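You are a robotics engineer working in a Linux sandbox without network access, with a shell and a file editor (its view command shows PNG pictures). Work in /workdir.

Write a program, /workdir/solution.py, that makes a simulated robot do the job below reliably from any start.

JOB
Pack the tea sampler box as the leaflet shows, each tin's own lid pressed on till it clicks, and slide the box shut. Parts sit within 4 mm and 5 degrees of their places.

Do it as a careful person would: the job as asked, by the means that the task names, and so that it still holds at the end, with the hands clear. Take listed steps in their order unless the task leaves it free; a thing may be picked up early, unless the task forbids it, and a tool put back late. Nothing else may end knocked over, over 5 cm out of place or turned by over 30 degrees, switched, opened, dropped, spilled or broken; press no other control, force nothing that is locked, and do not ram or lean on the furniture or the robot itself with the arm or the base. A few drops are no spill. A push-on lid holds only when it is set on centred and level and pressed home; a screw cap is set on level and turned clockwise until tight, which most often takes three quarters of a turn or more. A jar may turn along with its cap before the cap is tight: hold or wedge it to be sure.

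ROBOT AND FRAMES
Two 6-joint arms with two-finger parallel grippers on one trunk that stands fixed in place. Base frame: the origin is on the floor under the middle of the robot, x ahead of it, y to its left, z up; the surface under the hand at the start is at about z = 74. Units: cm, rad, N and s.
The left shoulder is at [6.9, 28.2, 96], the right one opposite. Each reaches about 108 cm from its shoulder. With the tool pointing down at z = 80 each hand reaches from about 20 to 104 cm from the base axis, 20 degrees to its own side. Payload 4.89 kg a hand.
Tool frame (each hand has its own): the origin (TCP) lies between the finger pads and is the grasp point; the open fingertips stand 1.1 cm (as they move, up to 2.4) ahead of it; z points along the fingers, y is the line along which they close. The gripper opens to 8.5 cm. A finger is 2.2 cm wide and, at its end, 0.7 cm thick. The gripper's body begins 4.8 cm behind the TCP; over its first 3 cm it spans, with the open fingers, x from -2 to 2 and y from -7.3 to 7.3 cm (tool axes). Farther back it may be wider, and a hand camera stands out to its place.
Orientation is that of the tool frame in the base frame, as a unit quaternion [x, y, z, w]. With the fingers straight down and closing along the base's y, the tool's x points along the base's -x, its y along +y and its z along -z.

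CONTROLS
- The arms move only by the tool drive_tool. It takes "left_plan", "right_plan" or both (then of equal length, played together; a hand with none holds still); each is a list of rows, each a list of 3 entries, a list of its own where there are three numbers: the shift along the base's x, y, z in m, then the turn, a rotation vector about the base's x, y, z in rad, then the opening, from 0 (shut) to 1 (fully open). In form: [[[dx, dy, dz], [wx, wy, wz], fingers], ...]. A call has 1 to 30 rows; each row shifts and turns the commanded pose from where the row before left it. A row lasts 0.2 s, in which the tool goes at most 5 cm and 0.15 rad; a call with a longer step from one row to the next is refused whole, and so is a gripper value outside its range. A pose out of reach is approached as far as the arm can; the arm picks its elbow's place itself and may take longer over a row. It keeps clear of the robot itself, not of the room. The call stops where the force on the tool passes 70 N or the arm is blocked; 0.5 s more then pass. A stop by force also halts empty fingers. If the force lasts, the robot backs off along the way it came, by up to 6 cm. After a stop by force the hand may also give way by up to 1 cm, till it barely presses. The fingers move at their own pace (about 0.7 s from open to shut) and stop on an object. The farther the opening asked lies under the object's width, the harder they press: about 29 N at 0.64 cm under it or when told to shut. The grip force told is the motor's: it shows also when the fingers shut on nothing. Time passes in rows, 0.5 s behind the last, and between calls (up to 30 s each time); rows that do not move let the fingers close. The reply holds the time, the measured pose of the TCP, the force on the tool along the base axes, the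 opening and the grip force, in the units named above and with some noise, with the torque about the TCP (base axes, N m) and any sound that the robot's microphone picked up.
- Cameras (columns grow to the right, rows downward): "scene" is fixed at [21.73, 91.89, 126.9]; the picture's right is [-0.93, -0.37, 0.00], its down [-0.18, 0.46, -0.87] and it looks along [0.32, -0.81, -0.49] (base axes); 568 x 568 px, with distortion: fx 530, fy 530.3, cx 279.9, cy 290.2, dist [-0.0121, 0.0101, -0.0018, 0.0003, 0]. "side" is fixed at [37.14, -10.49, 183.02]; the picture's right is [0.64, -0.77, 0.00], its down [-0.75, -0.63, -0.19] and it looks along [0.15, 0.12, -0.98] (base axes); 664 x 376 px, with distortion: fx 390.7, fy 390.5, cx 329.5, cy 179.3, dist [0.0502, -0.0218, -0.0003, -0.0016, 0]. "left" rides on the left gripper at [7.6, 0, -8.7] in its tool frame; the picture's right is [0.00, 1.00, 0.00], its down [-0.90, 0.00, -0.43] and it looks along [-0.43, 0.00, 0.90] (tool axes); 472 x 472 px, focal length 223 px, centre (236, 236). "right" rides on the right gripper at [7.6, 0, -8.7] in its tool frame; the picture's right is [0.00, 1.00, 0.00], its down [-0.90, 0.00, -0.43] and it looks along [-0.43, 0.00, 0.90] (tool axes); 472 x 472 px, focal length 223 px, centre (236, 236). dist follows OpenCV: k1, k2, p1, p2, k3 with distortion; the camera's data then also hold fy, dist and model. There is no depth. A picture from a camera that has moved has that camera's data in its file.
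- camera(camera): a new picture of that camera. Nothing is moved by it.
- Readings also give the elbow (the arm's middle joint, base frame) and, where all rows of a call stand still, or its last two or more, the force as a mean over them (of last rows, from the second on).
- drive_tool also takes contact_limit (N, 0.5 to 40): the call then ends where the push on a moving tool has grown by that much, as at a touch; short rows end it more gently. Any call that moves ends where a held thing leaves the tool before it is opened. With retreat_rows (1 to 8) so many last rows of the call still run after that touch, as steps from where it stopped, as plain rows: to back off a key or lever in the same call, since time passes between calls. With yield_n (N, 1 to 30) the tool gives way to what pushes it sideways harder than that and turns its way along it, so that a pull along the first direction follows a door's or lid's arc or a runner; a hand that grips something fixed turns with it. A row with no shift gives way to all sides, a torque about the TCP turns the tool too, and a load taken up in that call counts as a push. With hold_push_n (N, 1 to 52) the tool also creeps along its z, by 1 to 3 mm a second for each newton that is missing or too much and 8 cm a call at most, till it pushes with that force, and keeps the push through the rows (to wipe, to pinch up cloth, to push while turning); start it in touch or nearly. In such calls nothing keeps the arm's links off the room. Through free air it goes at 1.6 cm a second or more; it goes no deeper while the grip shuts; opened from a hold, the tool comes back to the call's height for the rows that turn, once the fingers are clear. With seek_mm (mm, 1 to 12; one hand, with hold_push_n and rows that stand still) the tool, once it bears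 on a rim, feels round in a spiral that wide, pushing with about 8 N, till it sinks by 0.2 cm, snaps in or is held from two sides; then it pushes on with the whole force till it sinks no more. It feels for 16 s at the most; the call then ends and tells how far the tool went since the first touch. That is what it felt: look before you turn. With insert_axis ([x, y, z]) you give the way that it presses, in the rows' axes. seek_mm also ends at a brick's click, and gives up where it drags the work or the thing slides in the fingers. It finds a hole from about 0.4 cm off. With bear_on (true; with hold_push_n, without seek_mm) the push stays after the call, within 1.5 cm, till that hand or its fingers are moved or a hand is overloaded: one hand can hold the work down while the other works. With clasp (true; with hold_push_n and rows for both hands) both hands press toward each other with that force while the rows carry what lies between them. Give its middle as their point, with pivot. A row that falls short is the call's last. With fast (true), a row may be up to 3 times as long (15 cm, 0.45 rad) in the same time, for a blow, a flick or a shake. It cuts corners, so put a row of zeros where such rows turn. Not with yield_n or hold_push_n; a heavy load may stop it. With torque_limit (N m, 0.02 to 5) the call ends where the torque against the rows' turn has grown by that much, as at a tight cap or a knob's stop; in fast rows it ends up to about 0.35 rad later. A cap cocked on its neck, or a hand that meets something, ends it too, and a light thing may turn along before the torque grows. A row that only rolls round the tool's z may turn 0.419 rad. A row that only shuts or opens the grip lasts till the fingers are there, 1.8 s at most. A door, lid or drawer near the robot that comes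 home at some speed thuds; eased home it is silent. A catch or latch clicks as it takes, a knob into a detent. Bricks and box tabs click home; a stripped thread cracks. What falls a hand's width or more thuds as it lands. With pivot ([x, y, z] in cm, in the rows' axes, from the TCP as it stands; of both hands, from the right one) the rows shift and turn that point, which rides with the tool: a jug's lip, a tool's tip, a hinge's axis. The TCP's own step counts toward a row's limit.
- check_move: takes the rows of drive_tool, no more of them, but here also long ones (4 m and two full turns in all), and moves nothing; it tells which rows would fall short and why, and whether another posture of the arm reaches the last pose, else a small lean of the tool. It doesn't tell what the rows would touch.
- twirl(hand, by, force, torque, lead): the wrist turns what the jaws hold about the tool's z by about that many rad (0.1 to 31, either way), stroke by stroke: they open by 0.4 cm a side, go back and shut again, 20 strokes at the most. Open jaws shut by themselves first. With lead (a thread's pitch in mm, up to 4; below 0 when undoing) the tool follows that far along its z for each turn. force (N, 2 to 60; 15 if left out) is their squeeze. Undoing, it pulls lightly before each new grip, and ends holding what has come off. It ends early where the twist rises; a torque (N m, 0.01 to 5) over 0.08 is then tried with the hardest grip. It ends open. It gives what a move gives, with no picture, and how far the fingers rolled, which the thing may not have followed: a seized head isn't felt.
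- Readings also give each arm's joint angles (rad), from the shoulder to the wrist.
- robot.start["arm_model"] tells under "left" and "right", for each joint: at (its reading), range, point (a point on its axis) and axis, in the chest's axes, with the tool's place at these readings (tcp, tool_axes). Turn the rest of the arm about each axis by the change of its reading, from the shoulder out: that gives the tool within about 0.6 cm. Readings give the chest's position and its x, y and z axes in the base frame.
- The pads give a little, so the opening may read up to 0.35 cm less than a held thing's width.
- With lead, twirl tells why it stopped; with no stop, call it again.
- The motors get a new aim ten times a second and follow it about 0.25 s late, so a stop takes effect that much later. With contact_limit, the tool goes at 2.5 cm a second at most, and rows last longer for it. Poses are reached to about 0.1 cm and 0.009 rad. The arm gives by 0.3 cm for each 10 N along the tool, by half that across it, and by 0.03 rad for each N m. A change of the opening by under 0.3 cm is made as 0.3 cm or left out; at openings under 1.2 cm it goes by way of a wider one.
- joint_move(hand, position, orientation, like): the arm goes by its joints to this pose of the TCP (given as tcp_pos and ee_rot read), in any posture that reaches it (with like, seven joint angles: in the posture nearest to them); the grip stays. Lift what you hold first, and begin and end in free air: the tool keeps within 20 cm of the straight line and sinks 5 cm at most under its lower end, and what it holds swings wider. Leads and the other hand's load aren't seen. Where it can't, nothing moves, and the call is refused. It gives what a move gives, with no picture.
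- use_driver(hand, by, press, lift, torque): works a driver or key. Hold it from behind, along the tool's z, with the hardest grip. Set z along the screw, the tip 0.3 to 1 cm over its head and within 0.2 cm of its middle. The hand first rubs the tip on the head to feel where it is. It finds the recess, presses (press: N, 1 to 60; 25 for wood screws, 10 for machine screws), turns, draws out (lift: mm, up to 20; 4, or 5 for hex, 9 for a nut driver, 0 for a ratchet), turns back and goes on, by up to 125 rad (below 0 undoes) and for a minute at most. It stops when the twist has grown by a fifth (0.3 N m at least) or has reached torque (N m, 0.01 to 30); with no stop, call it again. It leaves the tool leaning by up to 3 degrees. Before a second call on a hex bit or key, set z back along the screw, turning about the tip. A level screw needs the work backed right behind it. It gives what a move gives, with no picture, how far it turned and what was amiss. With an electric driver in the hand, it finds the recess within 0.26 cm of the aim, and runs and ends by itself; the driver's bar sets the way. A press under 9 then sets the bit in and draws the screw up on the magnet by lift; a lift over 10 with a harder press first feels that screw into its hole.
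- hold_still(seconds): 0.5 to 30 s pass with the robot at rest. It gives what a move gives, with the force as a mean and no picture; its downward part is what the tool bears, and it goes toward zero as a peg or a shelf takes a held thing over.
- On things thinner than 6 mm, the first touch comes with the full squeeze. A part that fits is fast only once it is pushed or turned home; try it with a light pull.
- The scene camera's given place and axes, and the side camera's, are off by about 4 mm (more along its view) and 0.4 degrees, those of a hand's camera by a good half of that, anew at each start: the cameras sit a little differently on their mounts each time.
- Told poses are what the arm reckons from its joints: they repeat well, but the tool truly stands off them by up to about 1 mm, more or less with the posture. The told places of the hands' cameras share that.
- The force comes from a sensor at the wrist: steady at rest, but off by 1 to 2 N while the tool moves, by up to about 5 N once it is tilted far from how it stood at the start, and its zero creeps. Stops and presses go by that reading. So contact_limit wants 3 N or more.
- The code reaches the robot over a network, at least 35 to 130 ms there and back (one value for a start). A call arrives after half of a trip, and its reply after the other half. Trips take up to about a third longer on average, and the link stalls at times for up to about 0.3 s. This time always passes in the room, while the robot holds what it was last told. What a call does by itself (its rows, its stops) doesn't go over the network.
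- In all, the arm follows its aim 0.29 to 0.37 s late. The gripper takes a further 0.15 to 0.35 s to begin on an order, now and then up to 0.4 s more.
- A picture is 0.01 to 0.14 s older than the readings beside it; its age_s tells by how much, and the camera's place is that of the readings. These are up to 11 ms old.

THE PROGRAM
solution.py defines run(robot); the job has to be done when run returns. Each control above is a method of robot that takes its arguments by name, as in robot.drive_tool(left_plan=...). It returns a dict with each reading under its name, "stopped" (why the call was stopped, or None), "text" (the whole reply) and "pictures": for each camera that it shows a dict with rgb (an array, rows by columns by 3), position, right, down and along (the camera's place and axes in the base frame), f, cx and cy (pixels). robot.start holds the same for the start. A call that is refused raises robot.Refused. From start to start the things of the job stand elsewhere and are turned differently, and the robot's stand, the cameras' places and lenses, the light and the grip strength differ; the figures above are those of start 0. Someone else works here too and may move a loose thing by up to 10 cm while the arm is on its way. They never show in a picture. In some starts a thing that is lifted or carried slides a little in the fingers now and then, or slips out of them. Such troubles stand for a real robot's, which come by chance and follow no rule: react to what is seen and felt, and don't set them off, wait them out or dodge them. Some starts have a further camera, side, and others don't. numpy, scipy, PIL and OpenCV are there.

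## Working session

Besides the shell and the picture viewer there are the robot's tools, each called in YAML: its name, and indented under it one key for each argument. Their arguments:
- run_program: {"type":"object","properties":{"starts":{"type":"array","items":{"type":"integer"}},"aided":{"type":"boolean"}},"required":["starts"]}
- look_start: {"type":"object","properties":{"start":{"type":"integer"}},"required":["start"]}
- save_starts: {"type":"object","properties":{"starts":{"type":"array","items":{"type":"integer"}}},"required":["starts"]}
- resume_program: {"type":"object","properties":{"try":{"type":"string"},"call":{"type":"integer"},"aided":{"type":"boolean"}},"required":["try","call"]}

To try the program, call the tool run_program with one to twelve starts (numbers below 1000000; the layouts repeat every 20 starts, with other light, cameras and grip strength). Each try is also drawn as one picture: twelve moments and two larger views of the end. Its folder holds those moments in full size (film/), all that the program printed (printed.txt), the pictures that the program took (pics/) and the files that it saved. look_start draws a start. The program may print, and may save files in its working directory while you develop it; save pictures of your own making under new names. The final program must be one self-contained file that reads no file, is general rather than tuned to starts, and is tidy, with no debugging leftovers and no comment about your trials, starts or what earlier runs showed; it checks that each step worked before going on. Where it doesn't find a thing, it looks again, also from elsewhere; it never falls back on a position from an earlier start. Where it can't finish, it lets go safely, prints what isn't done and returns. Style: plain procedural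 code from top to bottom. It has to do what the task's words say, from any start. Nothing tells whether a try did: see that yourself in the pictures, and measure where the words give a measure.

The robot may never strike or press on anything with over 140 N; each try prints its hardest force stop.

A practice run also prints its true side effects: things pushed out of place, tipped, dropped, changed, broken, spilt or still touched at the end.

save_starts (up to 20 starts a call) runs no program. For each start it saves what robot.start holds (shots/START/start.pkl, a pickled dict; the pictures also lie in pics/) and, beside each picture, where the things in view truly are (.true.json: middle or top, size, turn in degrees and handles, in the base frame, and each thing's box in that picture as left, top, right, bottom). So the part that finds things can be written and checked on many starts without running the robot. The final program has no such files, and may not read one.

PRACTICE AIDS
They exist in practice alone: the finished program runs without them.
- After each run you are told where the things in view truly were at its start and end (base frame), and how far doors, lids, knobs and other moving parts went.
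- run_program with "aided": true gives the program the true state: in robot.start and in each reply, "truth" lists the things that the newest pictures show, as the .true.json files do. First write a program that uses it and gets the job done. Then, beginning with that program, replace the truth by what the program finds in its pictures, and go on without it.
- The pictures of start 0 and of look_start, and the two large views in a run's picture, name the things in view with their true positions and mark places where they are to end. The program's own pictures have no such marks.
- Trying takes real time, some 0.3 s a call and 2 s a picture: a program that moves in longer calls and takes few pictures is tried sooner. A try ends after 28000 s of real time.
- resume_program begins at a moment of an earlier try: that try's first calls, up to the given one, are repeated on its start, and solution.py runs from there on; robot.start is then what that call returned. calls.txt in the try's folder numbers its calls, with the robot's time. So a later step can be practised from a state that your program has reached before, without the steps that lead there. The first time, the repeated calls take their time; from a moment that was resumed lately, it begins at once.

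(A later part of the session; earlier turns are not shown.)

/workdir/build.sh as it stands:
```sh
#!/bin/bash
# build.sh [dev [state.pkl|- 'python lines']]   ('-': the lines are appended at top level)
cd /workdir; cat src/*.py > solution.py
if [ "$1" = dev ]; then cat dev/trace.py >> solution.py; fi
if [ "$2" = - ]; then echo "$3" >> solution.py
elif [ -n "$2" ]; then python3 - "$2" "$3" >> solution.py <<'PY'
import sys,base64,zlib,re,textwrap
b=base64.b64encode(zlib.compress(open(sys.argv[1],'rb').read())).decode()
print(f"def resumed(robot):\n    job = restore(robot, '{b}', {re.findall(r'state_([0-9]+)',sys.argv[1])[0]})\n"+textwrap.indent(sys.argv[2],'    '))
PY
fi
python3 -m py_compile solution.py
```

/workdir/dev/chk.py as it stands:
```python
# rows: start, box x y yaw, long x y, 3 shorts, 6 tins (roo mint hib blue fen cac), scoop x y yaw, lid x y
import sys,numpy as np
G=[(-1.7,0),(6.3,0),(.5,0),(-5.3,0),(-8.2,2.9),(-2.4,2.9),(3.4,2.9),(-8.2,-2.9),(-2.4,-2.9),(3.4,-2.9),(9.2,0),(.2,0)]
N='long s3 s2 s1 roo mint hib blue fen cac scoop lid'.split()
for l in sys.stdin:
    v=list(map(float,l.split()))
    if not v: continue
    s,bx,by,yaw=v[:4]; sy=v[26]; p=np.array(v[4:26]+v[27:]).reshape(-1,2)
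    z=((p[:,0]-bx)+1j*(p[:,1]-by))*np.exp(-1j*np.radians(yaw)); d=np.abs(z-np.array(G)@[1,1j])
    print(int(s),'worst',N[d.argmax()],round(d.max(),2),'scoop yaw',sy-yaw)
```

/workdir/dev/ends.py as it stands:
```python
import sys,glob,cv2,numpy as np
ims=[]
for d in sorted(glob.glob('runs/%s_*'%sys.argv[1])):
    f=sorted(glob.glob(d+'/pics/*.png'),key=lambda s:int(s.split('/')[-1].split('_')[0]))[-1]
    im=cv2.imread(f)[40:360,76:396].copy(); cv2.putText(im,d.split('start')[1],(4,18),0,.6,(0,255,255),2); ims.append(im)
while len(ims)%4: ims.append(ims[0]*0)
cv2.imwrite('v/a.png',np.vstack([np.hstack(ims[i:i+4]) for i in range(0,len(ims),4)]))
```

run_program:
  starts: [164,165,166,167,168,169,170,171,172,173,176,181]

```text
start 164: the program ran to its end; ended at 867 s after 532 calls; force stops 0; side effects: none; picture: runs/090_start164/film.png
truly, at the start (base frame, cm): sampler box middle [63.6, -4.2, 77.1], turned 84.0 degrees; long divider middle [52.4, -38.8, 76.4], turned -117.0 degrees; short divider middle [41.8, -33.2, 76.4], turned -117.0 degrees; short divider middle [45.3, -35.0, 76.4], turned -117.0 degrees; short divider middle [48.9, -36.9, 76.4], turned -117.0 degrees; rooibos tin middle [63.3, 28.2, 75.9], turned 61.0 degrees; mint tin middle [67.2, 12.7, 75.9], turned 20.0 degrees; hibiscus tin middle [75.9, -10.6, 75.9], turned 0.0 degrees; blue pea tin middle [51.5, 8.0, 75.9], turned -118.0 degrees; fennel tin middle [80.3, 32.9, 75.9], turned 105.0 degrees; cacao tin middle [55.6, 36.3, 75.9], turned 132.0 degrees; caddy scoop middle [66.8, -25.0, 74.9], turned -166.0 degrees; sliding lid middle [44.5, -11.5, 74.9], turned -102.0 degrees; rooibos lid middle [50.4, 25.7, 74.6], turned -92.0 degrees; mint lid middle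 [43.7, 12.3, 74.6], turned -97.0 degrees; hibiscus lid middle [40.7, 19.5, 74.6], turned 4.0 degrees
truly, at the end (base frame, cm): sampler box middle [63.6, -4.6, 77.1], turned 84.0 degrees; long divider middle [63.4, -6.3, 76.4], turned 84.0 degrees; short divider middle [64.2, 1.6, 76.4], turned 174.0 degrees; short divider middle [63.6, -4.1, 76.4], turned 174.0 degrees; short divider middle [63.0, -9.9, 76.4], turned 174.0 degrees; rooibos tin middle [59.6, -12.5, 76.5], turned 97.0 degrees; mint tin middle [60.5, -6.7, 76.5], turned 15.0 degrees; hibiscus tin middle [61.1, -1.0, 76.5], turned -6.0 degrees; blue pea tin middle [65.6, -13.1, 76.5], turned -166.0 degrees; fennel tin middle [66.2, -7.4, 76.5], turned 97.0 degrees; cacao tin middle [66.9, -1.6, 76.5], turned 128.0 degrees; caddy scoop middle [64.7, 4.6, 75.5], turned 84.0 degrees; sliding lid middle [63.7, -4.4, 80.1], turned 84.0 degrees; rooibos lid middle [59.6, -12.5, 78.2], turned -61.0 degrees; mint lid middle [60.5, -6.7, 78.2], turned -12.0 degrees; hibiscus lid middle [61.1, -1.0, 78.2], turned -3.0 degrees
The box is packed and shut.

start 165: the program ran to its end; ended at 904 s after 584 calls; force stops 0; side effects: none; picture: runs/090_start165/film.png
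truly, at the start (base frame, cm): sampler box middle [65.7, -8.0, 77.1], turned -89.0 degrees; long divider middle [57.4, -32.3, 76.4], turned -99.0 degrees; short divider middle [45.5, -30.4, 76.4], turned -99.0 degrees; short divider middle [49.5, -31.0, 76.4], turned -99.0 degrees; short divider middle [53.4, -31.6, 76.4], turned -99.0 degrees; rooibos tin middle [62.1, 23.5, 75.9], turned 134.0 degrees; mint tin middle [70.3, 39.3, 75.9], turned 7.0 degrees; hibiscus tin middle [63.7, 10.7, 75.9], turned -4.0 degrees; blue pea tin middle [51.5, 26.2, 75.9], turned -130.0 degrees; fennel tin middle [49.5, 17.3, 75.9], turned 47.0 degrees; cacao tin middle [92.9, 20.6, 75.9], turned -25.0 degrees; caddy scoop middle [78.3, -27.2, 74.9], turned -10.0 degrees; sliding lid middle [49.5, -8.7, 74.9], turned -81.0 degrees; rooibos lid middle [72.0, 26.4, 74.6], turned -153.0 degrees; mint lid middle [49.6, 8.7, 74.6], turned -28.0 degrees; hibiscus lid middle [58.9, 43.9, 74.6], turned 150.0 degrees
truly, at the end (base frame, cm): sampler box middle [65.7, -7.5, 77.1], turned -89.0 degrees; long divider middle [65.7, -5.9, 76.4], turned -89.0 degrees; short divider middle [65.8, -13.9, 76.4], turned -179.0 degrees; short divider middle [65.7, -8.0, 76.4], turned -179.0 degrees; short divider middle [65.5, -2.2, 76.4], turned -179.0 degrees; rooibos tin middle [68.4, 0.7, 76.5], turned 179.0 degrees; mint tin middle [68.5, -4.9, 76.5], turned 9.0 degrees; hibiscus tin middle [68.8, -10.9, 76.5], turned -6.0 degrees; blue pea tin middle [62.7, 0.5, 76.5], turned -179.0 degrees; fennel tin middle [62.7, -5.2, 76.5], turned 47.0 degrees; cacao tin middle [63.0, -11.0, 76.5], turned 22.0 degrees; caddy scoop middle [66.1, -16.8, 75.5], turned -88.0 degrees; sliding lid middle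 [65.8, -7.7, 80.1], turned -89.0 degrees; rooibos lid middle [68.4, 0.7, 78.2], turned -110.0 degrees; mint lid middle [68.5, -4.9, 78.2], turned -25.0 degrees; hibiscus lid middle [68.8, -10.9, 78.2], turned 153.0 degrees
Trying again: the fingers missed the blue pea tin.
The box is packed and shut.

start 166: the program ran to its end; ended at 944 s after 586 calls; force stops 0; side effects: none; picture: runs/090_start166/film.png
truly, at the start (base frame, cm): sampler box middle [77.2, 4.8, 77.1], turned -91.0 degrees; long divider middle [65.8, -26.3, 76.4], turned -89.0 degrees; short divider middle [53.8, -26.4, 76.4], turned -89.0 degrees; short divider middle [57.8, -26.3, 76.4], turned -89.0 degrees; short divider middle [61.8, -26.3, 76.4], turned -89.0 degrees; rooibos tin middle [93.3, 48.7, 75.9], turned -110.0 degrees; mint tin middle [76.4, 32.8, 75.9], turned -173.0 degrees; hibiscus tin middle [49.4, 26.9, 75.9], turned -83.0 degrees; blue pea tin middle [67.7, 54.6, 75.9], turned 50.0 degrees; fennel tin middle [83.7, 38.1, 75.9], turned 20.0 degrees; cacao tin middle [60.8, 27.9, 75.9], turned 170.0 degrees; caddy scoop middle [77.0, -17.7, 74.9], turned -19.0 degrees; sliding lid middle [55.3, 0.7, 74.9], turned 80.0 degrees; rooibos lid middle [51.4, 35.3, 74.6], turned -106.0 degrees; mint lid middle [66.9, 41.9, 74.6], turned -151.0 degrees; hibiscus lid middle [58.5, 49.2, 74.6], turned 99.0 degrees
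truly, at the end (base frame, cm): sampler box middle [77.1, 5.3, 77.1], turned -92.0 degrees; long divider middle [77.2, 7.0, 76.4], turned -92.0 degrees; short divider middle [76.9, -1.0, 76.4], turned -2.0 degrees; short divider middle [77.1, 4.8, 76.4], turned 178.0 degrees; short divider middle [77.3, 10.6, 76.4], turned 178.0 degrees; rooibos tin middle [80.4, 13.4, 76.5], turned -69.0 degrees; mint tin middle [80.2, 7.5, 76.5], turned -173.0 degrees; hibiscus tin middle [80.0, 1.7, 76.5], turned -83.0 degrees; blue pea tin middle [74.5, 13.7, 76.5], turned 3.0 degrees; fennel tin middle [74.4, 7.7, 76.5], turned 25.0 degrees; cacao tin middle [74.3, 1.8, 76.5], turned 169.0 degrees; caddy scoop middle [76.8, -3.9, 75.5], turned -93.0 degrees; sliding lid middle [77.2, 5.1, 80.1], turned -92.0 degrees; rooibos lid middle [80.4, 13.4, 78.2], turned -61.0 degrees; mint lid middle [80.2, 7.5, 78.2], turned -156.0 degrees; hibiscus lid middle [80.0, 1.7, 78.2], turned 99.0 degrees
Trying again: the third short divider slipped out of the fingers.
The box is packed and shut.

start 167: the program ran to its end; ended at 884 s after 551 calls; force stops 0; side effects: none; picture: runs/090_start167/film.png
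truly, at the start (base frame, cm): sampler box middle [57.0, 0.1, 77.1], turned -73.0 degrees; long divider middle [43.4, -23.1, 76.4], turned -88.0 degrees; short divider middle [31.4, -23.4, 76.4], turned -88.0 degrees; short divider middle [35.4, -23.3, 76.4], turned -88.0 degrees; short divider middle [39.4, -23.2, 76.4], turned -88.0 degrees; rooibos tin middle [57.2, 23.8, 75.9], turned 67.0 degrees; mint tin middle [70.5, 19.7, 75.9], turned -165.0 degrees; hibiscus tin middle [33.4, 22.8, 75.9], turned 88.0 degrees; blue pea tin middle [49.2, 33.3, 75.9], turned -150.0 degrees; fennel tin middle [45.1, 22.2, 75.9], turned 9.0 degrees; cacao tin middle [64.1, 33.8, 75.9], turned 12.0 degrees; caddy scoop middle [61.0, -20.9, 74.9], turned -123.0 degrees; sliding lid middle [35.7, 5.3, 74.9], turned -104.0 degrees; rooibos lid middle [45.5, 45.9, 74.6], turned -100.0 degrees; mint lid middle [29.6, 37.4, 74.6], turned -15.0 degrees; hibiscus lid middle [33.4, 29.4, 74.6], turned -96.0 degrees
truly, at the end (base frame, cm): sampler box middle [56.9, 0.3, 77.1], turned -78.0 degrees; long divider middle [56.5, 2.0, 76.4], turned -78.0 degrees; short divider middle [58.1, -5.8, 76.4], turned -168.0 degrees; short divider middle [57.0, -0.2, 76.4], turned -168.0 degrees; short divider middle [55.7, 5.4, 76.4], turned -168.0 degrees; rooibos tin middle [58.1, 8.8, 76.5], turned 120.0 degrees; mint tin middle [59.3, 3.1, 76.5], turned -154.0 degrees; hibiscus tin middle [60.5, -2.5, 76.5], turned 100.0 degrees; blue pea tin middle [52.4, 7.9, 76.5], turned 177.0 degrees; fennel tin middle [53.5, 2.0, 76.5], turned 21.0 degrees; cacao tin middle [54.8, -3.6, 76.5], turned 22.0 degrees; caddy scoop middle [58.8, -8.8, 75.5], turned -78.0 degrees; sliding lid middle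 [57.0, 0.1, 80.1], turned -78.0 degrees; rooibos lid middle [58.1, 8.8, 78.2], turned -46.0 degrees; mint lid middle [59.3, 3.1, 78.2], turned -4.0 degrees; hibiscus lid middle [60.5, -2.5, 78.2], turned -86.0 degrees
The box is packed and shut.

start 168: the program ran to its end; ended at 896 s after 555 calls; force stops 0; side effects: none; picture: runs/090_start168/film.png
truly, at the start (base frame, cm): sampler box middle [61.9, -11.0, 77.1], turned 72.0 degrees; long divider middle [47.9, -32.2, 76.4], turned -95.0 degrees; short divider middle [35.9, -31.1, 76.4], turned -95.0 degrees; short divider middle [39.9, -31.4, 76.4], turned -95.0 degrees; short divider middle [43.9, -31.8, 76.4], turned -95.0 degrees; rooibos tin middle [34.1, 24.5, 75.9], turned -138.0 degrees; mint tin middle [77.3, 26.9, 75.9], turned 78.0 degrees; hibiscus tin middle [67.7, 21.7, 75.9], turned 34.0 degrees; blue pea tin middle [64.6, 8.4, 75.9], turned 160.0 degrees; fennel tin middle [58.2, 16.0, 75.9], turned -87.0 degrees; cacao tin middle [49.0, 38.3, 75.9], turned -65.0 degrees; caddy scoop middle [60.2, -28.0, 74.9], turned 85.0 degrees; sliding lid middle [40.9, -5.3, 74.9], turned -85.0 degrees; rooibos lid middle [69.4, 33.3, 74.6], turned -94.0 degrees; mint lid middle [58.6, 33.0, 74.6], turned -87.0 degrees; hibiscus lid middle [39.1, 40.1, 74.6], turned -133.0 degrees
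truly, at the end (base frame, cm): sampler box middle [61.8, -11.3, 77.1], turned 72.0 degrees; long divider middle [61.3, -12.9, 76.4], turned 72.0 degrees; short divider middle [63.8, -5.3, 76.4], turned 162.0 degrees; short divider middle [61.9, -10.8, 76.4], turned 162.0 degrees; short divider middle [60.2, -16.3, 76.4], turned 162.0 degrees; rooibos tin middle [56.4, -18.4, 76.5], turned -111.0 degrees; mint tin middle [58.2, -12.9, 76.5], turned 63.0 degrees; hibiscus tin middle [60.1, -7.2, 76.5], turned 15.0 degrees; blue pea tin middle [62.0, -20.0, 76.5], turned 99.0 degrees; fennel tin middle [63.7, -14.7, 76.5], turned -104.0 degrees; cacao tin middle [65.5, -9.0, 76.5], turned -80.0 degrees; caddy scoop middle [64.6, -2.3, 75.5], turned 73.0 degrees; sliding lid middle [61.8, -11.1, 80.1], turned 72.0 degrees; rooibos lid middle [56.4, -18.4, 78.2], turned -72.0 degrees; mint lid middle [58.2, -12.9, 78.2], turned -104.0 degrees; hibiscus lid middle [60.1, -7.2, 78.2], turned -150.0 degrees
The box is packed and shut.

start 169: the program ran to its end; ended at 945 s after 577 calls; force stops 0; side effects: none; picture: runs/090_start169/film.png
truly, at the start (base frame, cm): sampler box middle [73.2, 6.8, 77.1], turned -94.0 degrees; long divider middle [61.3, -21.7, 76.4], turned -55.0 degrees; short divider middle [51.5, -28.5, 76.4], turned -55.0 degrees; short divider middle [54.8, -26.2, 76.4], turned -55.0 degrees; short divider middle [58.0, -23.9, 76.4], turned -55.0 degrees; rooibos tin middle [56.8, 54.7, 75.9], turned 166.0 degrees; mint tin middle [70.2, 41.5, 75.9], turned 99.0 degrees; hibiscus tin middle [87.8, 38.8, 75.9], turned -84.0 degrees; blue pea tin middle [53.2, 41.8, 75.9], turned 38.0 degrees; fennel tin middle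 [90.5, 28.5, 75.9], turned -176.0 degrees; cacao tin middle [62.8, 24.6, 75.9], turned 91.0 degrees; caddy scoop middle [77.0, -13.7, 74.9], turned -141.0 degrees; sliding lid middle [55.4, 4.5, 74.9], turned -100.0 degrees; rooibos lid middle [68.2, 50.1, 74.6], turned 2.0 degrees; mint lid middle [53.8, 25.6, 74.6], turned 85.0 degrees; hibiscus lid middle [52.6, 33.5, 74.6], turned -88.0 degrees
truly, at the end (base frame, cm): sampler box middle [73.1, 7.4, 77.1], turned -94.0 degrees; long divider middle [73.2, 9.1, 76.4], turned -94.0 degrees; short divider middle [72.7, 1.1, 76.4], turned -3.0 degrees; short divider middle [73.0, 6.9, 76.4], turned -3.0 degrees; short divider middle [73.4, 12.8, 76.4], turned -4.0 degrees; rooibos tin middle [76.6, 15.6, 76.5], turned -152.0 degrees; mint tin middle [76.2, 9.7, 76.5], turned 95.0 degrees; hibiscus tin middle [75.8, 4.0, 76.5], turned -67.0 degrees; blue pea tin middle [70.8, 15.9, 76.5], turned -7.0 degrees; fennel tin middle [70.4, 10.1, 76.5], turned -177.0 degrees; cacao tin middle [70.0, 4.2, 76.5], turned 88.0 degrees; caddy scoop middle [72.6, -1.8, 75.5], turned -93.0 degrees; sliding lid middle [73.1, 7.3, 80.1], turned -94.0 degrees; rooibos lid middle [76.6, 15.6, 78.2], turned 41.0 degrees; mint lid middle [76.2, 9.7, 78.2], turned 172.0 degrees; hibiscus lid middle [75.8, 4.0, 78.2], turned -91.0 degrees
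Trying again: the fingers missed the hibiscus tin.
The box is packed and shut.

start 170: the program ran to its end; ended at 1107 s after 721 calls; force stops 0; side effects: none; picture: runs/090_start170/film.png
truly, at the start (base frame, cm): sampler box middle [61.7, 3.1, 77.1], turned 88.0 degrees; long divider middle [60.6, -21.4, 76.4], turned -106.0 degrees; short divider middle [49.1, -18.0, 76.4], turned -106.0 degrees; short divider middle [52.9, -19.1, 76.4], turned -106.0 degrees; short divider middle [56.8, -20.2, 76.4], turned -106.0 degrees; rooibos tin middle [64.1, 41.8, 75.9], turned 73.0 degrees; mint tin middle [75.2, 27.0, 75.9], turned 165.0 degrees; hibiscus tin middle [76.4, 35.0, 75.9], turned -151.0 degrees; blue pea tin middle [76.0, 8.1, 75.9], turned -87.0 degrees; fennel tin middle [59.6, 51.8, 75.9], turned 138.0 degrees; cacao tin middle [72.3, 43.2, 75.9], turned -110.0 degrees; caddy scoop middle [44.4, -33.4, 74.9], turned -52.0 degrees; sliding lid middle [45.4, 4.0, 74.9], turned -90.0 degrees; rooibos lid middle [58.5, 21.7, 74.6], turned 53.0 degrees; mint lid middle [46.2, 22.6, 74.6], turned 93.0 degrees; hibiscus lid middle [52.5, 30.5, 74.6], turned 166.0 degrees
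truly, at the end (base frame, cm): sampler box middle [61.7, 2.7, 77.1], turned 88.0 degrees; long divider middle [61.7, 0.9, 76.4], turned 88.0 degrees; short divider middle [62.0, 8.9, 76.4], turned 178.0 degrees; short divider middle [61.7, 3.2, 76.4], turned 178.0 degrees; short divider middle [61.6, -2.7, 76.4], turned 178.0 degrees; rooibos tin middle [58.7, -5.6, 76.5], turned 13.0 degrees; mint tin middle [58.8, 0.3, 76.5], turned 165.0 degrees; hibiscus tin middle [59.0, 6.0, 76.5], turned -155.0 degrees; blue pea tin middle [64.5, -5.7, 76.5], turned -131.0 degrees; fennel tin middle [64.7, 0.0, 76.5], turned 151.0 degrees; cacao tin middle [64.8, 5.9, 76.5], turned -113.0 degrees; caddy scoop middle [62.1, 12.1, 75.5], turned 89.0 degrees; sliding lid middle [61.8, 2.8, 80.1], turned 88.0 degrees; rooibos lid middle [58.7, -5.6, 78.2], turned -175.0 degrees; mint lid middle [58.8, 0.3, 78.2], turned 92.0 degrees; hibiscus lid middle [59.0, 6.0, 78.2], turned 163.0 degrees
Trying again: the fingers missed the rooibos tin.
Trying again: the fennel tin slipped out of the fingers.
Trying again: the blue pea cap slipped out of the fingers.
The box is packed and shut.

start 171: the program ran to its end; ended at 831 s after 510 calls; force stops 0; side effects: none; picture: runs/090_start171/film.png
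truly, at the start (base frame, cm): sampler box middle [61.8, -6.8, 77.1], turned -88.0 degrees; long divider middle [54.4, -36.4, 76.4], turned -64.0 degrees; short divider middle [43.6, -41.6, 76.4], turned -64.0 degrees; short divider middle [47.2, -39.8, 76.4], turned -64.0 degrees; short divider middle [50.8, -38.1, 76.4], turned -64.0 degrees; rooibos tin middle [73.0, 6.2, 75.9], turned -162.0 degrees; mint tin middle [63.3, 9.9, 75.9], turned -34.0 degrees; hibiscus tin middle [77.7, 29.4, 75.9], turned -57.0 degrees; blue pea tin middle [58.8, 25.1, 75.9], turned -143.0 degrees; fennel tin middle [82.3, 17.2, 75.9], turned 146.0 degrees; cacao tin middle [67.2, 38.8, 75.9], turned 144.0 degrees; caddy scoop middle [65.9, -26.6, 74.9], turned 100.0 degrees; sliding lid middle [43.4, -14.5, 74.9], turned -88.0 degrees; rooibos lid middle [54.2, 34.0, 74.6], turned 136.0 degrees; mint lid middle [41.5, 37.5, 74.6], turned 149.0 degrees; hibiscus lid middle [37.8, 11.7, 74.6], turned -124.0 degrees
truly, at the end (base frame, cm): sampler box middle [61.8, -6.4, 77.1], turned -88.0 degrees; long divider middle [61.7, -4.7, 76.4], turned -88.0 degrees; short divider middle [62.0, -12.7, 76.4], turned 2.0 degrees; short divider middle [61.8, -6.8, 76.4], turned 2.0 degrees; short divider middle [61.6, -1.1, 76.4], turned 2.0 degrees; rooibos tin middle [64.4, 1.9, 76.5], turned -118.0 degrees; mint tin middle [64.7, -3.7, 76.5], turned 60.0 degrees; hibiscus tin middle [64.9, -9.7, 76.5], turned -55.0 degrees; blue pea tin middle [58.6, 1.8, 76.5], turned 178.0 degrees; fennel tin middle [58.8, -4.0, 76.5], turned 149.0 degrees; cacao tin middle [59.1, -10.0, 76.5], turned 146.0 degrees; caddy scoop middle [62.2, -15.8, 75.5], turned -88.0 degrees; sliding lid middle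 [61.9, -6.6, 80.1], turned -88.0 degrees; rooibos lid middle [64.4, 1.9, 78.2], turned 178.0 degrees; mint lid middle [64.7, -3.7, 78.2], turned 154.0 degrees; hibiscus lid middle [64.9, -9.7, 78.2], turned -125.0 degrees
The box is packed and shut.

start 172: the program ran to its end; ended at 827 s after 532 calls; force stops 0; side effects: none; picture: runs/090_start172/film.png
truly, at the start (base frame, cm): sampler box middle [61.4, 1.6, 77.1], turned -81.0 degrees; long divider middle [55.5, -33.1, 76.4], turned -89.0 degrees; short divider middle [43.5, -33.2, 76.4], turned -89.0 degrees; short divider middle [47.5, -33.2, 76.4], turned -89.0 degrees; short divider middle [51.5, -33.1, 76.4], turned -89.0 degrees; rooibos tin middle [55.1, 31.1, 75.9], turned -16.0 degrees; mint tin middle [83.1, 25.0, 75.9], turned -95.0 degrees; hibiscus tin middle [75.5, 11.0, 75.9], turned -105.0 degrees; blue pea tin middle [65.3, 21.5, 75.9], turned 73.0 degrees; fennel tin middle [53.3, 22.3, 75.9], turned 177.0 degrees; cacao tin middle [65.8, 31.1, 75.9], turned -125.0 degrees; caddy scoop middle [66.4, -25.5, 74.9], turned -23.0 degrees; sliding lid middle [44.6, -11.4, 74.9], turned -85.0 degrees; rooibos lid middle [50.5, 40.4, 74.6], turned 118.0 degrees; mint lid middle [46.2, 9.1, 74.6], turned -109.0 degrees; hibiscus lid middle [40.6, 36.8, 74.6], turned 177.0 degrees
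truly, at the end (base frame, cm): sampler box middle [61.3, 2.2, 77.1], turned -81.0 degrees; long divider middle [61.1, 3.9, 76.4], turned -81.0 degrees; short divider middle [62.3, -4.1, 76.4], turned 9.0 degrees; short divider middle [61.4, 1.7, 76.4], turned 10.0 degrees; short divider middle [60.5, 7.4, 76.4], turned 10.0 degrees; rooibos tin middle [63.0, 10.9, 76.5], turned 37.0 degrees; mint tin middle [63.9, 5.1, 76.5], turned -89.0 degrees; hibiscus tin middle [64.8, -0.8, 76.5], turned -95.0 degrees; blue pea tin middle [57.2, 9.8, 76.5], turned 41.0 degrees; fennel tin middle [58.2, 4.0, 76.5], turned -175.0 degrees; cacao tin middle [59.1, -1.7, 76.5], turned -116.0 degrees; caddy scoop middle [62.7, -6.9, 75.5], turned -80.0 degrees; sliding lid middle [61.3, 2.0, 80.1], turned -81.0 degrees; rooibos lid middle [63.0, 10.9, 78.2], turned 170.0 degrees; mint lid middle [63.9, 5.1, 78.2], turned -99.0 degrees; hibiscus lid middle [64.8, -0.8, 78.2], turned -173.0 degrees
The box is packed and shut.

start 173: the program ran to its end; ended at 919 s after 574 calls; force stops 0; side effects: none; picture: runs/090_start173/film.png
truly, at the start (base frame, cm): sampler box middle [70.5, 5.3, 77.1], turned -92.0 degrees; long divider middle [65.5, -26.2, 76.4], turned -89.0 degrees; short divider middle [53.5, -26.4, 76.4], turned -89.0 degrees; short divider middle [57.5, -26.3, 76.4], turned -89.0 degrees; short divider middle [61.5, -26.2, 76.4], turned -89.0 degrees; rooibos tin middle [70.1, 27.5, 75.9], turned -174.0 degrees; mint tin middle [85.0, 48.7, 75.9], turned -145.0 degrees; hibiscus tin middle [84.0, 36.1, 75.9], turned -70.0 degrees; blue pea tin middle [66.1, 37.7, 75.9], turned -96.0 degrees; fennel tin middle [81.6, 9.8, 75.9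], turned -79.0 degrees; cacao tin middle [51.0, 30.8, 75.9], turned -64.0 degrees; caddy scoop middle [81.1, -18.5, 74.9], turned 69.0 degrees; sliding lid middle [53.2, 1.4, 74.9], turned -89.0 degrees; rooibos lid middle [74.8, 36.2, 74.6], turned 69.0 degrees; mint lid middle [59.3, 22.3, 74.6], turned -154.0 degrees; hibiscus lid middle [55.0, 44.7, 74.6], turned 50.0 degrees
truly, at the end (base frame, cm): sampler box middle [70.4, 5.8, 77.1], turned -92.0 degrees; long divider middle [70.5, 7.5, 76.4], turned -92.0 degrees; short divider middle [70.2, -0.5, 76.4], turned 178.0 degrees; short divider middle [70.5, 5.2, 76.4], turned 178.0 degrees; short divider middle [70.6, 11.1, 76.4], turned 178.0 degrees; rooibos tin middle [73.8, 13.7, 76.5], turned -131.0 degrees; mint tin middle [73.5, 8.1, 76.5], turned -147.0 degrees; hibiscus tin middle [73.3, 2.2, 76.5], turned -71.0 degrees; blue pea tin middle [67.9, 14.1, 76.5], turned -143.0 degrees; fennel tin middle [67.7, 8.2, 76.5], turned -83.0 degrees; cacao tin middle [67.5, 2.5, 76.5], turned -53.0 degrees; caddy scoop middle [70.1, -3.6, 75.5], turned -90.0 degrees; sliding lid middle [70.5, 5.6, 80.1], turned -92.0 degrees; rooibos lid middle [73.8, 13.7, 78.2], turned 112.0 degrees; mint lid middle [73.5, 8.1, 78.2], turned -157.0 degrees; hibiscus lid middle [73.3, 2.2, 78.2], turned 48.0 degrees
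Trying again: the fingers missed the cacao tin.
The box is packed and shut.

start 176: the program ran to its end; ended at 931 s after 576 calls; force stops 0; side effects: none; picture: runs/090_start176/film.png
truly, at the start (base frame, cm): sampler box middle [60.1, 3.7, 77.1], turned -90.0 degrees; long divider middle [52.2, -22.7, 76.4], turned -81.0 degrees; short divider middle [40.4, -24.5, 76.4], turned -81.0 degrees; short divider middle [44.3, -23.9, 76.4], turned -81.0 degrees; short divider middle [48.3, -23.2, 76.4], turned -81.0 degrees; rooibos tin middle [62.7, 34.6, 75.9], turned -51.0 degrees; mint tin middle [77.1, 34.2, 75.9], turned -53.0 degrees; hibiscus tin middle [76.4, 43.9, 75.9], turned -64.0 degrees; blue pea tin middle [53.5, 44.6, 75.9], turned -91.0 degrees; fennel tin middle [57.9, 52.5, 75.9], turned -119.0 degrees; cacao tin middle [62.7, 26.2, 75.9], turned -73.0 degrees; caddy scoop middle [63.6, -20.6, 74.9], turned 113.0 degrees; sliding lid middle [42.0, 5.0, 74.9], turned -90.0 degrees; rooibos lid middle [49.2, 51.3, 74.6], turned 175.0 degrees; mint lid middle [41.3, 23.2, 74.6], turned -6.0 degrees; hibiscus lid middle [40.4, 40.8, 74.6], turned -160.0 degrees
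truly, at the end (base frame, cm): sampler box middle [60.1, 4.2, 77.1], turned -90.0 degrees; long divider middle [60.2, 5.9, 76.4], turned -90.0 degrees; short divider middle [60.1, -2.1, 76.4], turned 0.0 degrees; short divider middle [60.1, 3.7, 76.4], turned 0.0 degrees; short divider middle [60.2, 9.5, 76.4], turned 0.0 degrees; rooibos tin middle [63.2, 12.3, 76.5], turned -7.0 degrees; mint tin middle [63.1, 6.6, 76.5], turned -71.0 degrees; hibiscus tin middle [63.1, 0.7, 76.5], turned -64.0 degrees; blue pea tin middle [57.3, 12.4, 76.5], turned -141.0 degrees; fennel tin middle [57.3, 6.6, 76.5], turned -118.0 degrees; cacao tin middle [57.2, 0.7, 76.5], turned -73.0 degrees; caddy scoop middle [60.1, -5.0, 75.5], turned -91.0 degrees; sliding lid middle [60.2, 4.0, 80.1], turned -90.0 degrees; rooibos lid middle [63.2, 12.3, 78.2], turned -142.0 degrees; mint lid middle [63.1, 6.6, 78.2], turned -6.0 degrees; hibiscus lid middle [63.1, 0.7, 78.2], turned -164.0 degrees
Trying again: the mint tin slipped out of the fingers.
The box is packed and shut.

start 181: the program ran to its end; ended at 1037 s after 620 calls; force stops 0; side effects: none; picture: runs/090_start181/film.png
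truly, at the start (base frame, cm): sampler box middle [73.3, -10.3, 77.1], turned -14.0 degrees; long divider middle [66.0, -30.6, 76.4], turned -75.0 degrees; short divider middle [54.4, -33.6, 76.4], turned -75.0 degrees; short divider middle [58.3, -32.6, 76.4], turned -75.0 degrees; short divider middle [62.1, -31.5, 76.4], turned -75.0 degrees; rooibos tin middle [78.6, 4.5, 75.9], turned -28.0 degrees; mint tin middle [71.1, 37.4, 75.9], turned 148.0 degrees; hibiscus tin middle [68.6, 5.1, 75.9], turned 153.0 degrees; blue pea tin middle [93.9, 21.8, 75.9], turned 131.0 degrees; fennel tin middle [61.7, 26.0, 75.9], turned -144.0 degrees; cacao tin middle [83.5, 16.7, 75.9], turned -36.0 degrees; caddy scoop middle [81.0, -29.1, 74.9], turned -94.0 degrees; sliding lid middle [50.3, -8.0, 74.9], turned -85.0 degrees; rooibos lid middle [49.9, 24.6, 74.6], turned 159.0 degrees; mint lid middle [75.9, 23.3, 74.6], turned -90.0 degrees; hibiscus lid middle [46.1, 15.1, 74.6], turned -159.0 degrees
truly, at the end (base frame, cm): sampler box middle [59.0, 7.6, 77.1], turned -142.0 degrees; long divider middle [60.4, 8.7, 76.4], turned -142.0 degrees; short divider middle [54.1, 3.8, 76.4], turned -52.0 degrees; short divider middle [58.6, 7.3, 76.4], turned -52.0 degrees; short divider middle [63.1, 10.9, 76.4], turned -52.0 degrees; rooibos tin middle [67.2, 10.3, 76.5], turned -69.0 degrees; mint tin middle [62.8, 6.8, 76.5], turned 100.0 degrees; hibiscus tin middle [58.3, 3.1, 76.5], turned 102.0 degrees; blue pea tin middle [63.6, 14.9, 76.5], turned -102.0 degrees; fennel tin middle [59.2, 11.3, 76.5], turned 164.0 degrees; cacao tin middle [54.6, 7.5, 76.5], turned -175.0 degrees; caddy scoop middle [51.7, 1.9, 75.5], turned -142.0 degrees; sliding lid middle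 [58.9, 7.5, 80.1], turned -142.0 degrees; rooibos lid middle [67.2, 10.3, 78.2], turned 150.0 degrees; mint lid middle [62.8, 6.8, 78.2], turned -151.0 degrees; hibiscus lid middle [58.3, 3.1, 78.2], turned 151.0 degrees
Trying again: the fingers missed the scoop.
The box is packed and shut.
```

```bash
cd /workdir; python3 dev/chk.py <<'E'
164 63.6 -4.6 84 63.4 -6.3 64.2 1.6 63.6 -4.1 63.0 -9.9 59.6 -12.5 60.5 -6.7 61.1 -1.0 65.6 -13.1 66.2 -7.4 66.9 -1.6 64.7 4.6 84 63.7 -4.4
165 65.7 -7.5 -89 65.7 -5.9 65.8 -13.9 65.7 -8.0 65.5 -2.2 68.4 0.7 68.5 -4.9 68.8 -10.9 62.7 0.5 62.7 -5.2 63.0 -11.0 66.1 -16.8 -88 65.8 -7.7
166 77.1 5.3 -92 77.2 7.0 76.9 -1.0 77.1 4.8 77.3 10.6 80.4 13.4 80.2 7.5 80.0 1.7 74.5 13.7 74.4 7.7 74.3 1.8 76.8 -3.9 -93 77.2 5.1
167 56.9 0.3 -78 56.5 2.0 58.1 -5.8 57.0 -0.2 55.7 5.4 58.1 8.8 59.3 3.1 60.5 -2.5 52.4 7.9 53.5 2.0 54.8 -3.6 58.8 -8.8 -78 57.0 0.1
168 61.8 -11.3 72 61.3 -12.9 63.8 -5.3 61.9 -10.8 60.2 -16.3 56.4 -18.4 58.2 -12.9 60.1 -7.2 62.0 -20.0 63.7 -14.7 65.5 -9.0 64.6 -2.3 73 61.8 -11.1
169 73.1 7.4 -94 73.2 9.1 72.7 1.1 73.0 6.9 73.4 12.8 76.6 15.6 76.2 9.7 75.8 4.0 70.8 15.9 70.4 10.1 70.0 4.2 72.6 -1.8 -93 73.1 7.3
170 61.7 2.7 88 61.7 0.9 62.0 8.9 61.7 3.2 61.6 -2.7 58.7 -5.6 58.8 0.3 59.0 6.0 64.5 -5.7 64.7 0.0 64.8 5.9 62.1 12.1 89 61.8 2.8
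171 61.8 -6.4 -88 61.7 -4.7 62.0 -12.7 61.8 -6.8 61.6 -1.1 64.4 1.9 64.7 -3.7 64.9 -9.7 58.6 1.8 58.8 -4.0 59.1 -10.0 62.2 -15.8 -88 61.9 -6.6
172 61.3 2.2 -81 61.1 3.9 62.3 -4.1 61.4 1.7 60.5 7.4 63.0 10.9 63.9 5.1 64.8 -0.8 57.2 9.8 58.2 4.0 59.1 -1.7 62.7 -6.9 -80 61.3 2.0
173 70.4 5.8 -92 70.5 7.5 70.2 -0.5 70.5 5.2 70.6 11.1 73.8 13.7 73.5 8.1 73.3 2.2 67.9 14.1 67.7 8.2 67.5 2.5 70.1 -3.6 -90 70.5 5.6
176 60.1 4.2 -90 60.2 5.9 60.1 -2.1 60.1 3.7 60.2 9.5 63.2 12.3 63.1 6.6 63.1 0.7 57.3 12.4 57.3 6.6 57.2 0.7 60.1 -5.0 -91 60.2 4.0
181 59.0 7.6 -142 60.4 8.7 54.1 3.8 58.6 7.3 63.1 10.9 67.2 10.3 62.8 6.8 58.3 3.1 63.6 14.9 59.2 11.3 54.6 7.5 51.7 1.9 -142 58.9 7.5
E
python3 dev/ends.py 090; cp v/a.png v/ends090.png
```

```text
164 worst roo 0.26 scoop yaw 0.0
165 worst scoop 0.26 scoop yaw 1.0
166 worst cac 0.3 scoop yaw -1.0
167 worst blue 0.19 scoop yaw 0.0
168 worst scoop 0.25 scoop yaw 1.0
169 worst roo 0.23 scoop yaw 1.0
170 worst roo 0.28 scoop yaw 1.0
171 worst scoop 0.22 scoop yaw 0.0
172 worst roo 0.19 scoop yaw 1.0
173 worst roo 0.29 scoop yaw 2.0
176 worst roo 0.22 scoop yaw -1.0
181 worst cac 0.3 scoop yaw 0.0
```

View /workdir/runs/090_start181/film.png

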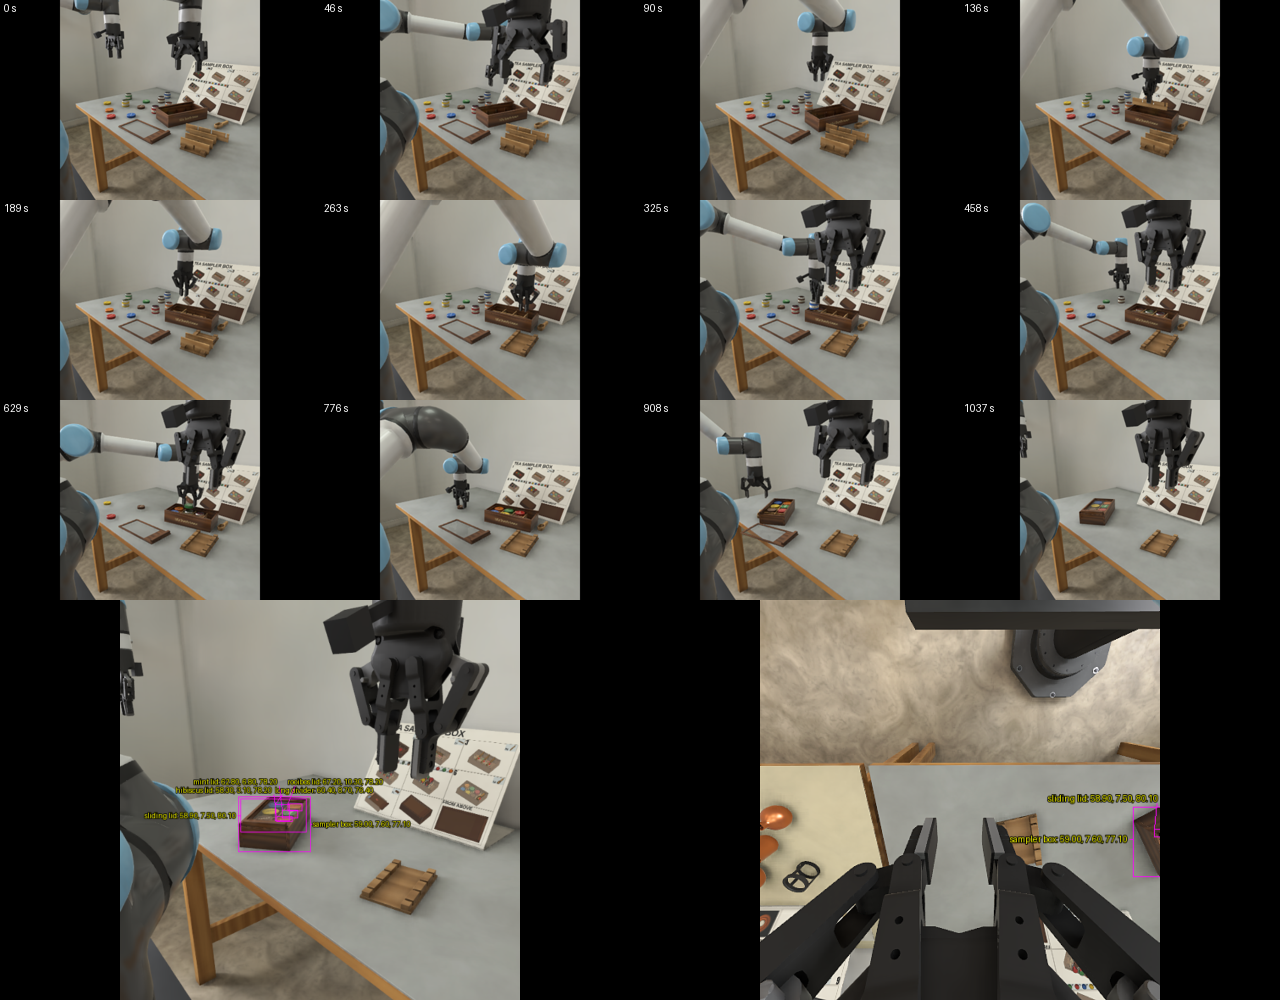

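View /workdir/v/ends090.png

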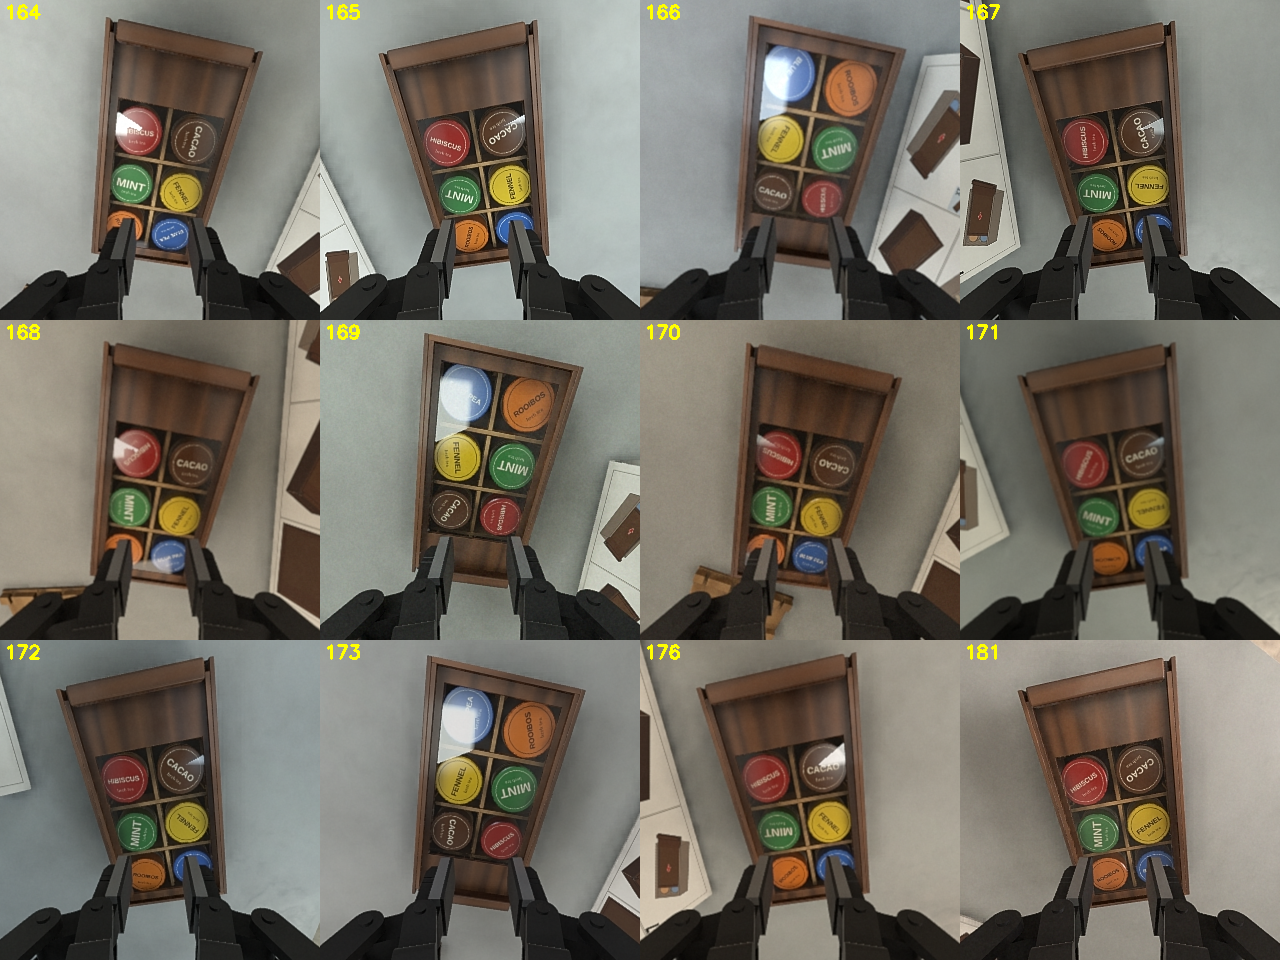

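```bash
cd /workdir; python3 - <<'E'
import glob,os,cv2,numpy as np
d='runs/090_start181'
L=[l.split() for l in open(d+'/calls.txt')]
cams=[int(l[0]) for l in L if l[-1]=='camera']
fs=sorted((f for f in glob.glob(d+'/pics/*.png') if not os.path.basename(f).startswith('000')),key=lambda f:int(os.path.basename(f).split('_')[0]))
m=dict(zip(cams[::-1],fs[::-1]))
sel=[c for c in cams if 770<float(L[c-1][1])<910]
print([(c,os.path.basename(m[c])[:-4]) for c in sel])
print(' '.join(f'{l[0]}:{l[1]}:{l[-1][:3]}' for l in L if 790<float(l[1])<880))
ims=[]
for c in sel[:10]:
    im=cv2.resize(cv2.imread(m[c]),(250,250),interpolation=cv2.INTER_AREA); cv2.putText(im,f'{c} {L[c-1][1]}',(4,18),0,.6,(0,255,255),2); ims.append(im)
while len(ims)%5: ims.append(ims[0]*0)
cv2.imwrite('v/a.png',np.vstack([np.hstack(ims[i:i+5]) for i in range(0,len(ims),5)]))
E
```

```text
[(475, '525_right'), (486, '536_right'), (489, '539_right'), (506, '557_right'), (515, '566_left'), (518, '569_left'), (521, '573_left'), (524, '576_left'), (528, '580_right'), (531, '583_right'), (534, '586_right'), (537, '589_right'), (541, '593_left'), (544, '596_left'), (547, '599_left'), (550, '602_left'), (553, '605_left')]
479:791.2:dri 480:792.4:dri 481:793.3:dri 482:795.3:dri 483:797.0:dri 484:798.2:dri 485:799.1:dri 486:799.1:cam 487:802.1:dri 488:803.1:dri 489:803.1:cam 490:805.1:dri 491:806.3:dri 492:810.0:dri 493:812.8:dri 494:814.8:dri 495:817.8:dri 496:820.9:dri 497:821.9:dri 498:823.6:dri 499:826.1:dri 500:827.7:dri 501:834.4:dri 502:836.2:dri 503:838.0:dri 504:839.7:dri 505:841.5:dri 506:841.5:cam 507:844.1:dri 508:845.0:dri 509:846.0:dri 510:847.6:dri 511:849.2:dri 512:853.5:dri 513:856.8:dri 514:857.8:dri 515:857.8:cam 516:859.6:dri 517:860.5:dri 518:860.6:cam 519:862.5:dri 520:863.5:dri 521:863.5:cam 522:865.3:dri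 523:866.2:dri 524:866.3:cam 525:868.0:dri 526:871.2:dri 527:872.2:dri 528:872.2:cam 529:874.0:dri 530:874.9:dri 531:875.0:cam 532:876.9:dri 533:877.9:dri 534:877.9:cam 535:879.7:dri
```

View /workdir/v/a.png

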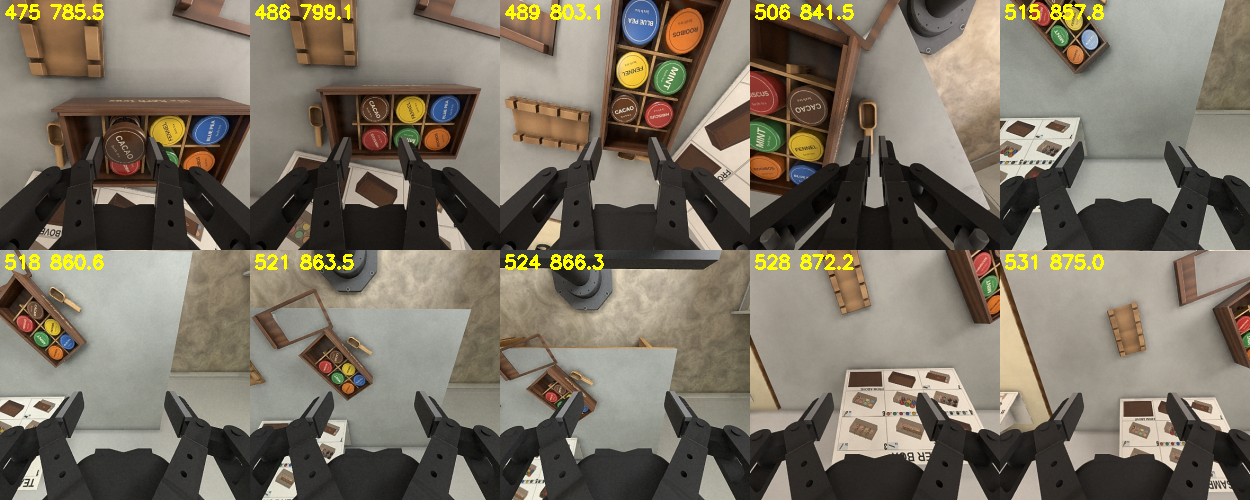

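```bash
cd /workdir; cat > solution.py <<'E'
def run(robot):
    s = robot.start
    print(s["right_tcp_pos"], s["right_ee_rot"], s["right_ft_force"], s["right_gripper_width"])
    w = max(0.0, s["right_gripper_width"] - 0.8) / 8.53
    robot.camera(camera="right")
    for k in range(2):
        robot.camera(camera="scene")
        r = robot.drive_tool(right_plan=[[[0, 0, 0.005], [0, 0, 0], w]] * 6)
        print(r["right_tcp_pos"], r["right_ft_force"], r["right_gripper_width"], r["stopped"])
    robot.camera(camera="scene"); robot.camera(camera="right")
E
```

```text
(no output)
```

resume_program:
  try: "090_start181"
  call: 500

```text
start 181: the program ran to its end; ended at 832 s after 7 calls; force stops 0; side effects: sampler scoop is still touched; picture: runs/091_start181/film.png
truly, at the start (base frame, cm): sampler box middle [73.3, -10.3, 77.1], turned -14.0 degrees; long divider middle [66.0, -30.6, 76.4], turned -75.0 degrees; short divider middle [54.4, -33.6, 76.4], turned -75.0 degrees; short divider middle [58.3, -32.6, 76.4], turned -75.0 degrees; short divider middle [62.1, -31.5, 76.4], turned -75.0 degrees; rooibos tin middle [78.6, 4.5, 75.9], turned -28.0 degrees; mint tin middle [71.1, 37.4, 75.9], turned 148.0 degrees; hibiscus tin middle [68.6, 5.1, 75.9], turned 153.0 degrees; blue pea tin middle [93.9, 21.8, 75.9], turned 131.0 degrees; fennel tin middle [61.7, 26.0, 75.9], turned -144.0 degrees; cacao tin middle [83.5, 16.7, 75.9], turned -36.0 degrees; caddy scoop middle [81.0, -29.1, 74.9], turned -94.0 degrees; sliding lid middle [50.3, -8.0, 74.9], turned -85.0 degrees; rooibos lid middle [49.9, 24.6, 74.6], turned 159.0 degrees; mint lid middle [75.9, 23.3, 74.6], turned -90.0 degrees; hibiscus lid middle [46.1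, 15.1, 74.6], turned -159.0 degrees
truly, at the end (base frame, cm): sampler box middle [73.6, -16.2, 77.1], turned -73.0 degrees; long divider middle [73.1, -14.6, 76.4], turned -73.0 degrees; short divider middle [75.5, -22.2, 76.4], turned 17.0 degrees; short divider middle [73.7, -16.6, 76.4], turned 17.0 degrees; short divider middle [72.0, -11.1, 76.4], turned 17.0 degrees; rooibos tin middle [74.1, -7.6, 76.5], turned 0.0 degrees; mint tin middle [75.7, -13.0, 76.5], turned 167.0 degrees; hibiscus tin middle [77.5, -18.6, 76.5], turned 170.0 degrees; blue pea tin middle [68.5, -9.2, 76.5], turned -33.0 degrees; fennel tin middle [70.2, -14.6, 76.5], turned -128.0 degrees; cacao tin middle [71.9, -20.2, 76.5], turned -108.0 degrees; caddy scoop middle [80.6, -29.2, 80.4], turned -94.0 degrees; sliding lid middle [50.3, -8.0, 74.9], turned -85.0 degrees; rooibos lid middle [74.1, -7.6, 78.2], turned -141.0 degrees; mint lid middle [75.7, -13.0, 78.2], turned -83.0 degrees; hibiscus lid middle [77.5, -18.6, 78.2], turned -141.0 degrees
[84.93, -29.5, 78.2] [0.036, 0.999, -0.001, -0.001] [1.7, -2.7, -2.1] 1.43
[84.96, -29.45, 81.31] [1.8, -1.5, -1.6] 1.43 None
[84.9, -29.46, 84.28] [0.9, -0.5, -0.8] 1.43 None
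```

```bash
cd /workdir; ./build.sh; cmp solution.py solution_clean_v5.py && echo restored; python3 - <<'E'
import glob,cv2,numpy as np
fs=sorted(glob.glob('runs/091_start181/pics/*.png'),key=lambda s:int(s.split('/')[-1].split('_')[0]))[-5:]
print(fs)
r=[cv2.resize(cv2.imread(f)[90:390,86:386],(320,320)) for f in fs if 'right' in f]
s=[cv2.resize(cv2.imread(f)[200:400,280:480],(320,320)) for f in fs if 'scene' in f]
cv2.imwrite('v/a.png',np.hstack([r[0],r[-1],s[0],s[-1]]))
E
```

```text
restored
['runs/091_start181/pics/553_right.png', 'runs/091_start181/pics/554_scene.png', 'runs/091_start181/pics/556_scene.png', 'runs/091_start181/pics/558_scene.png', 'runs/091_start181/pics/559_right.png']
```

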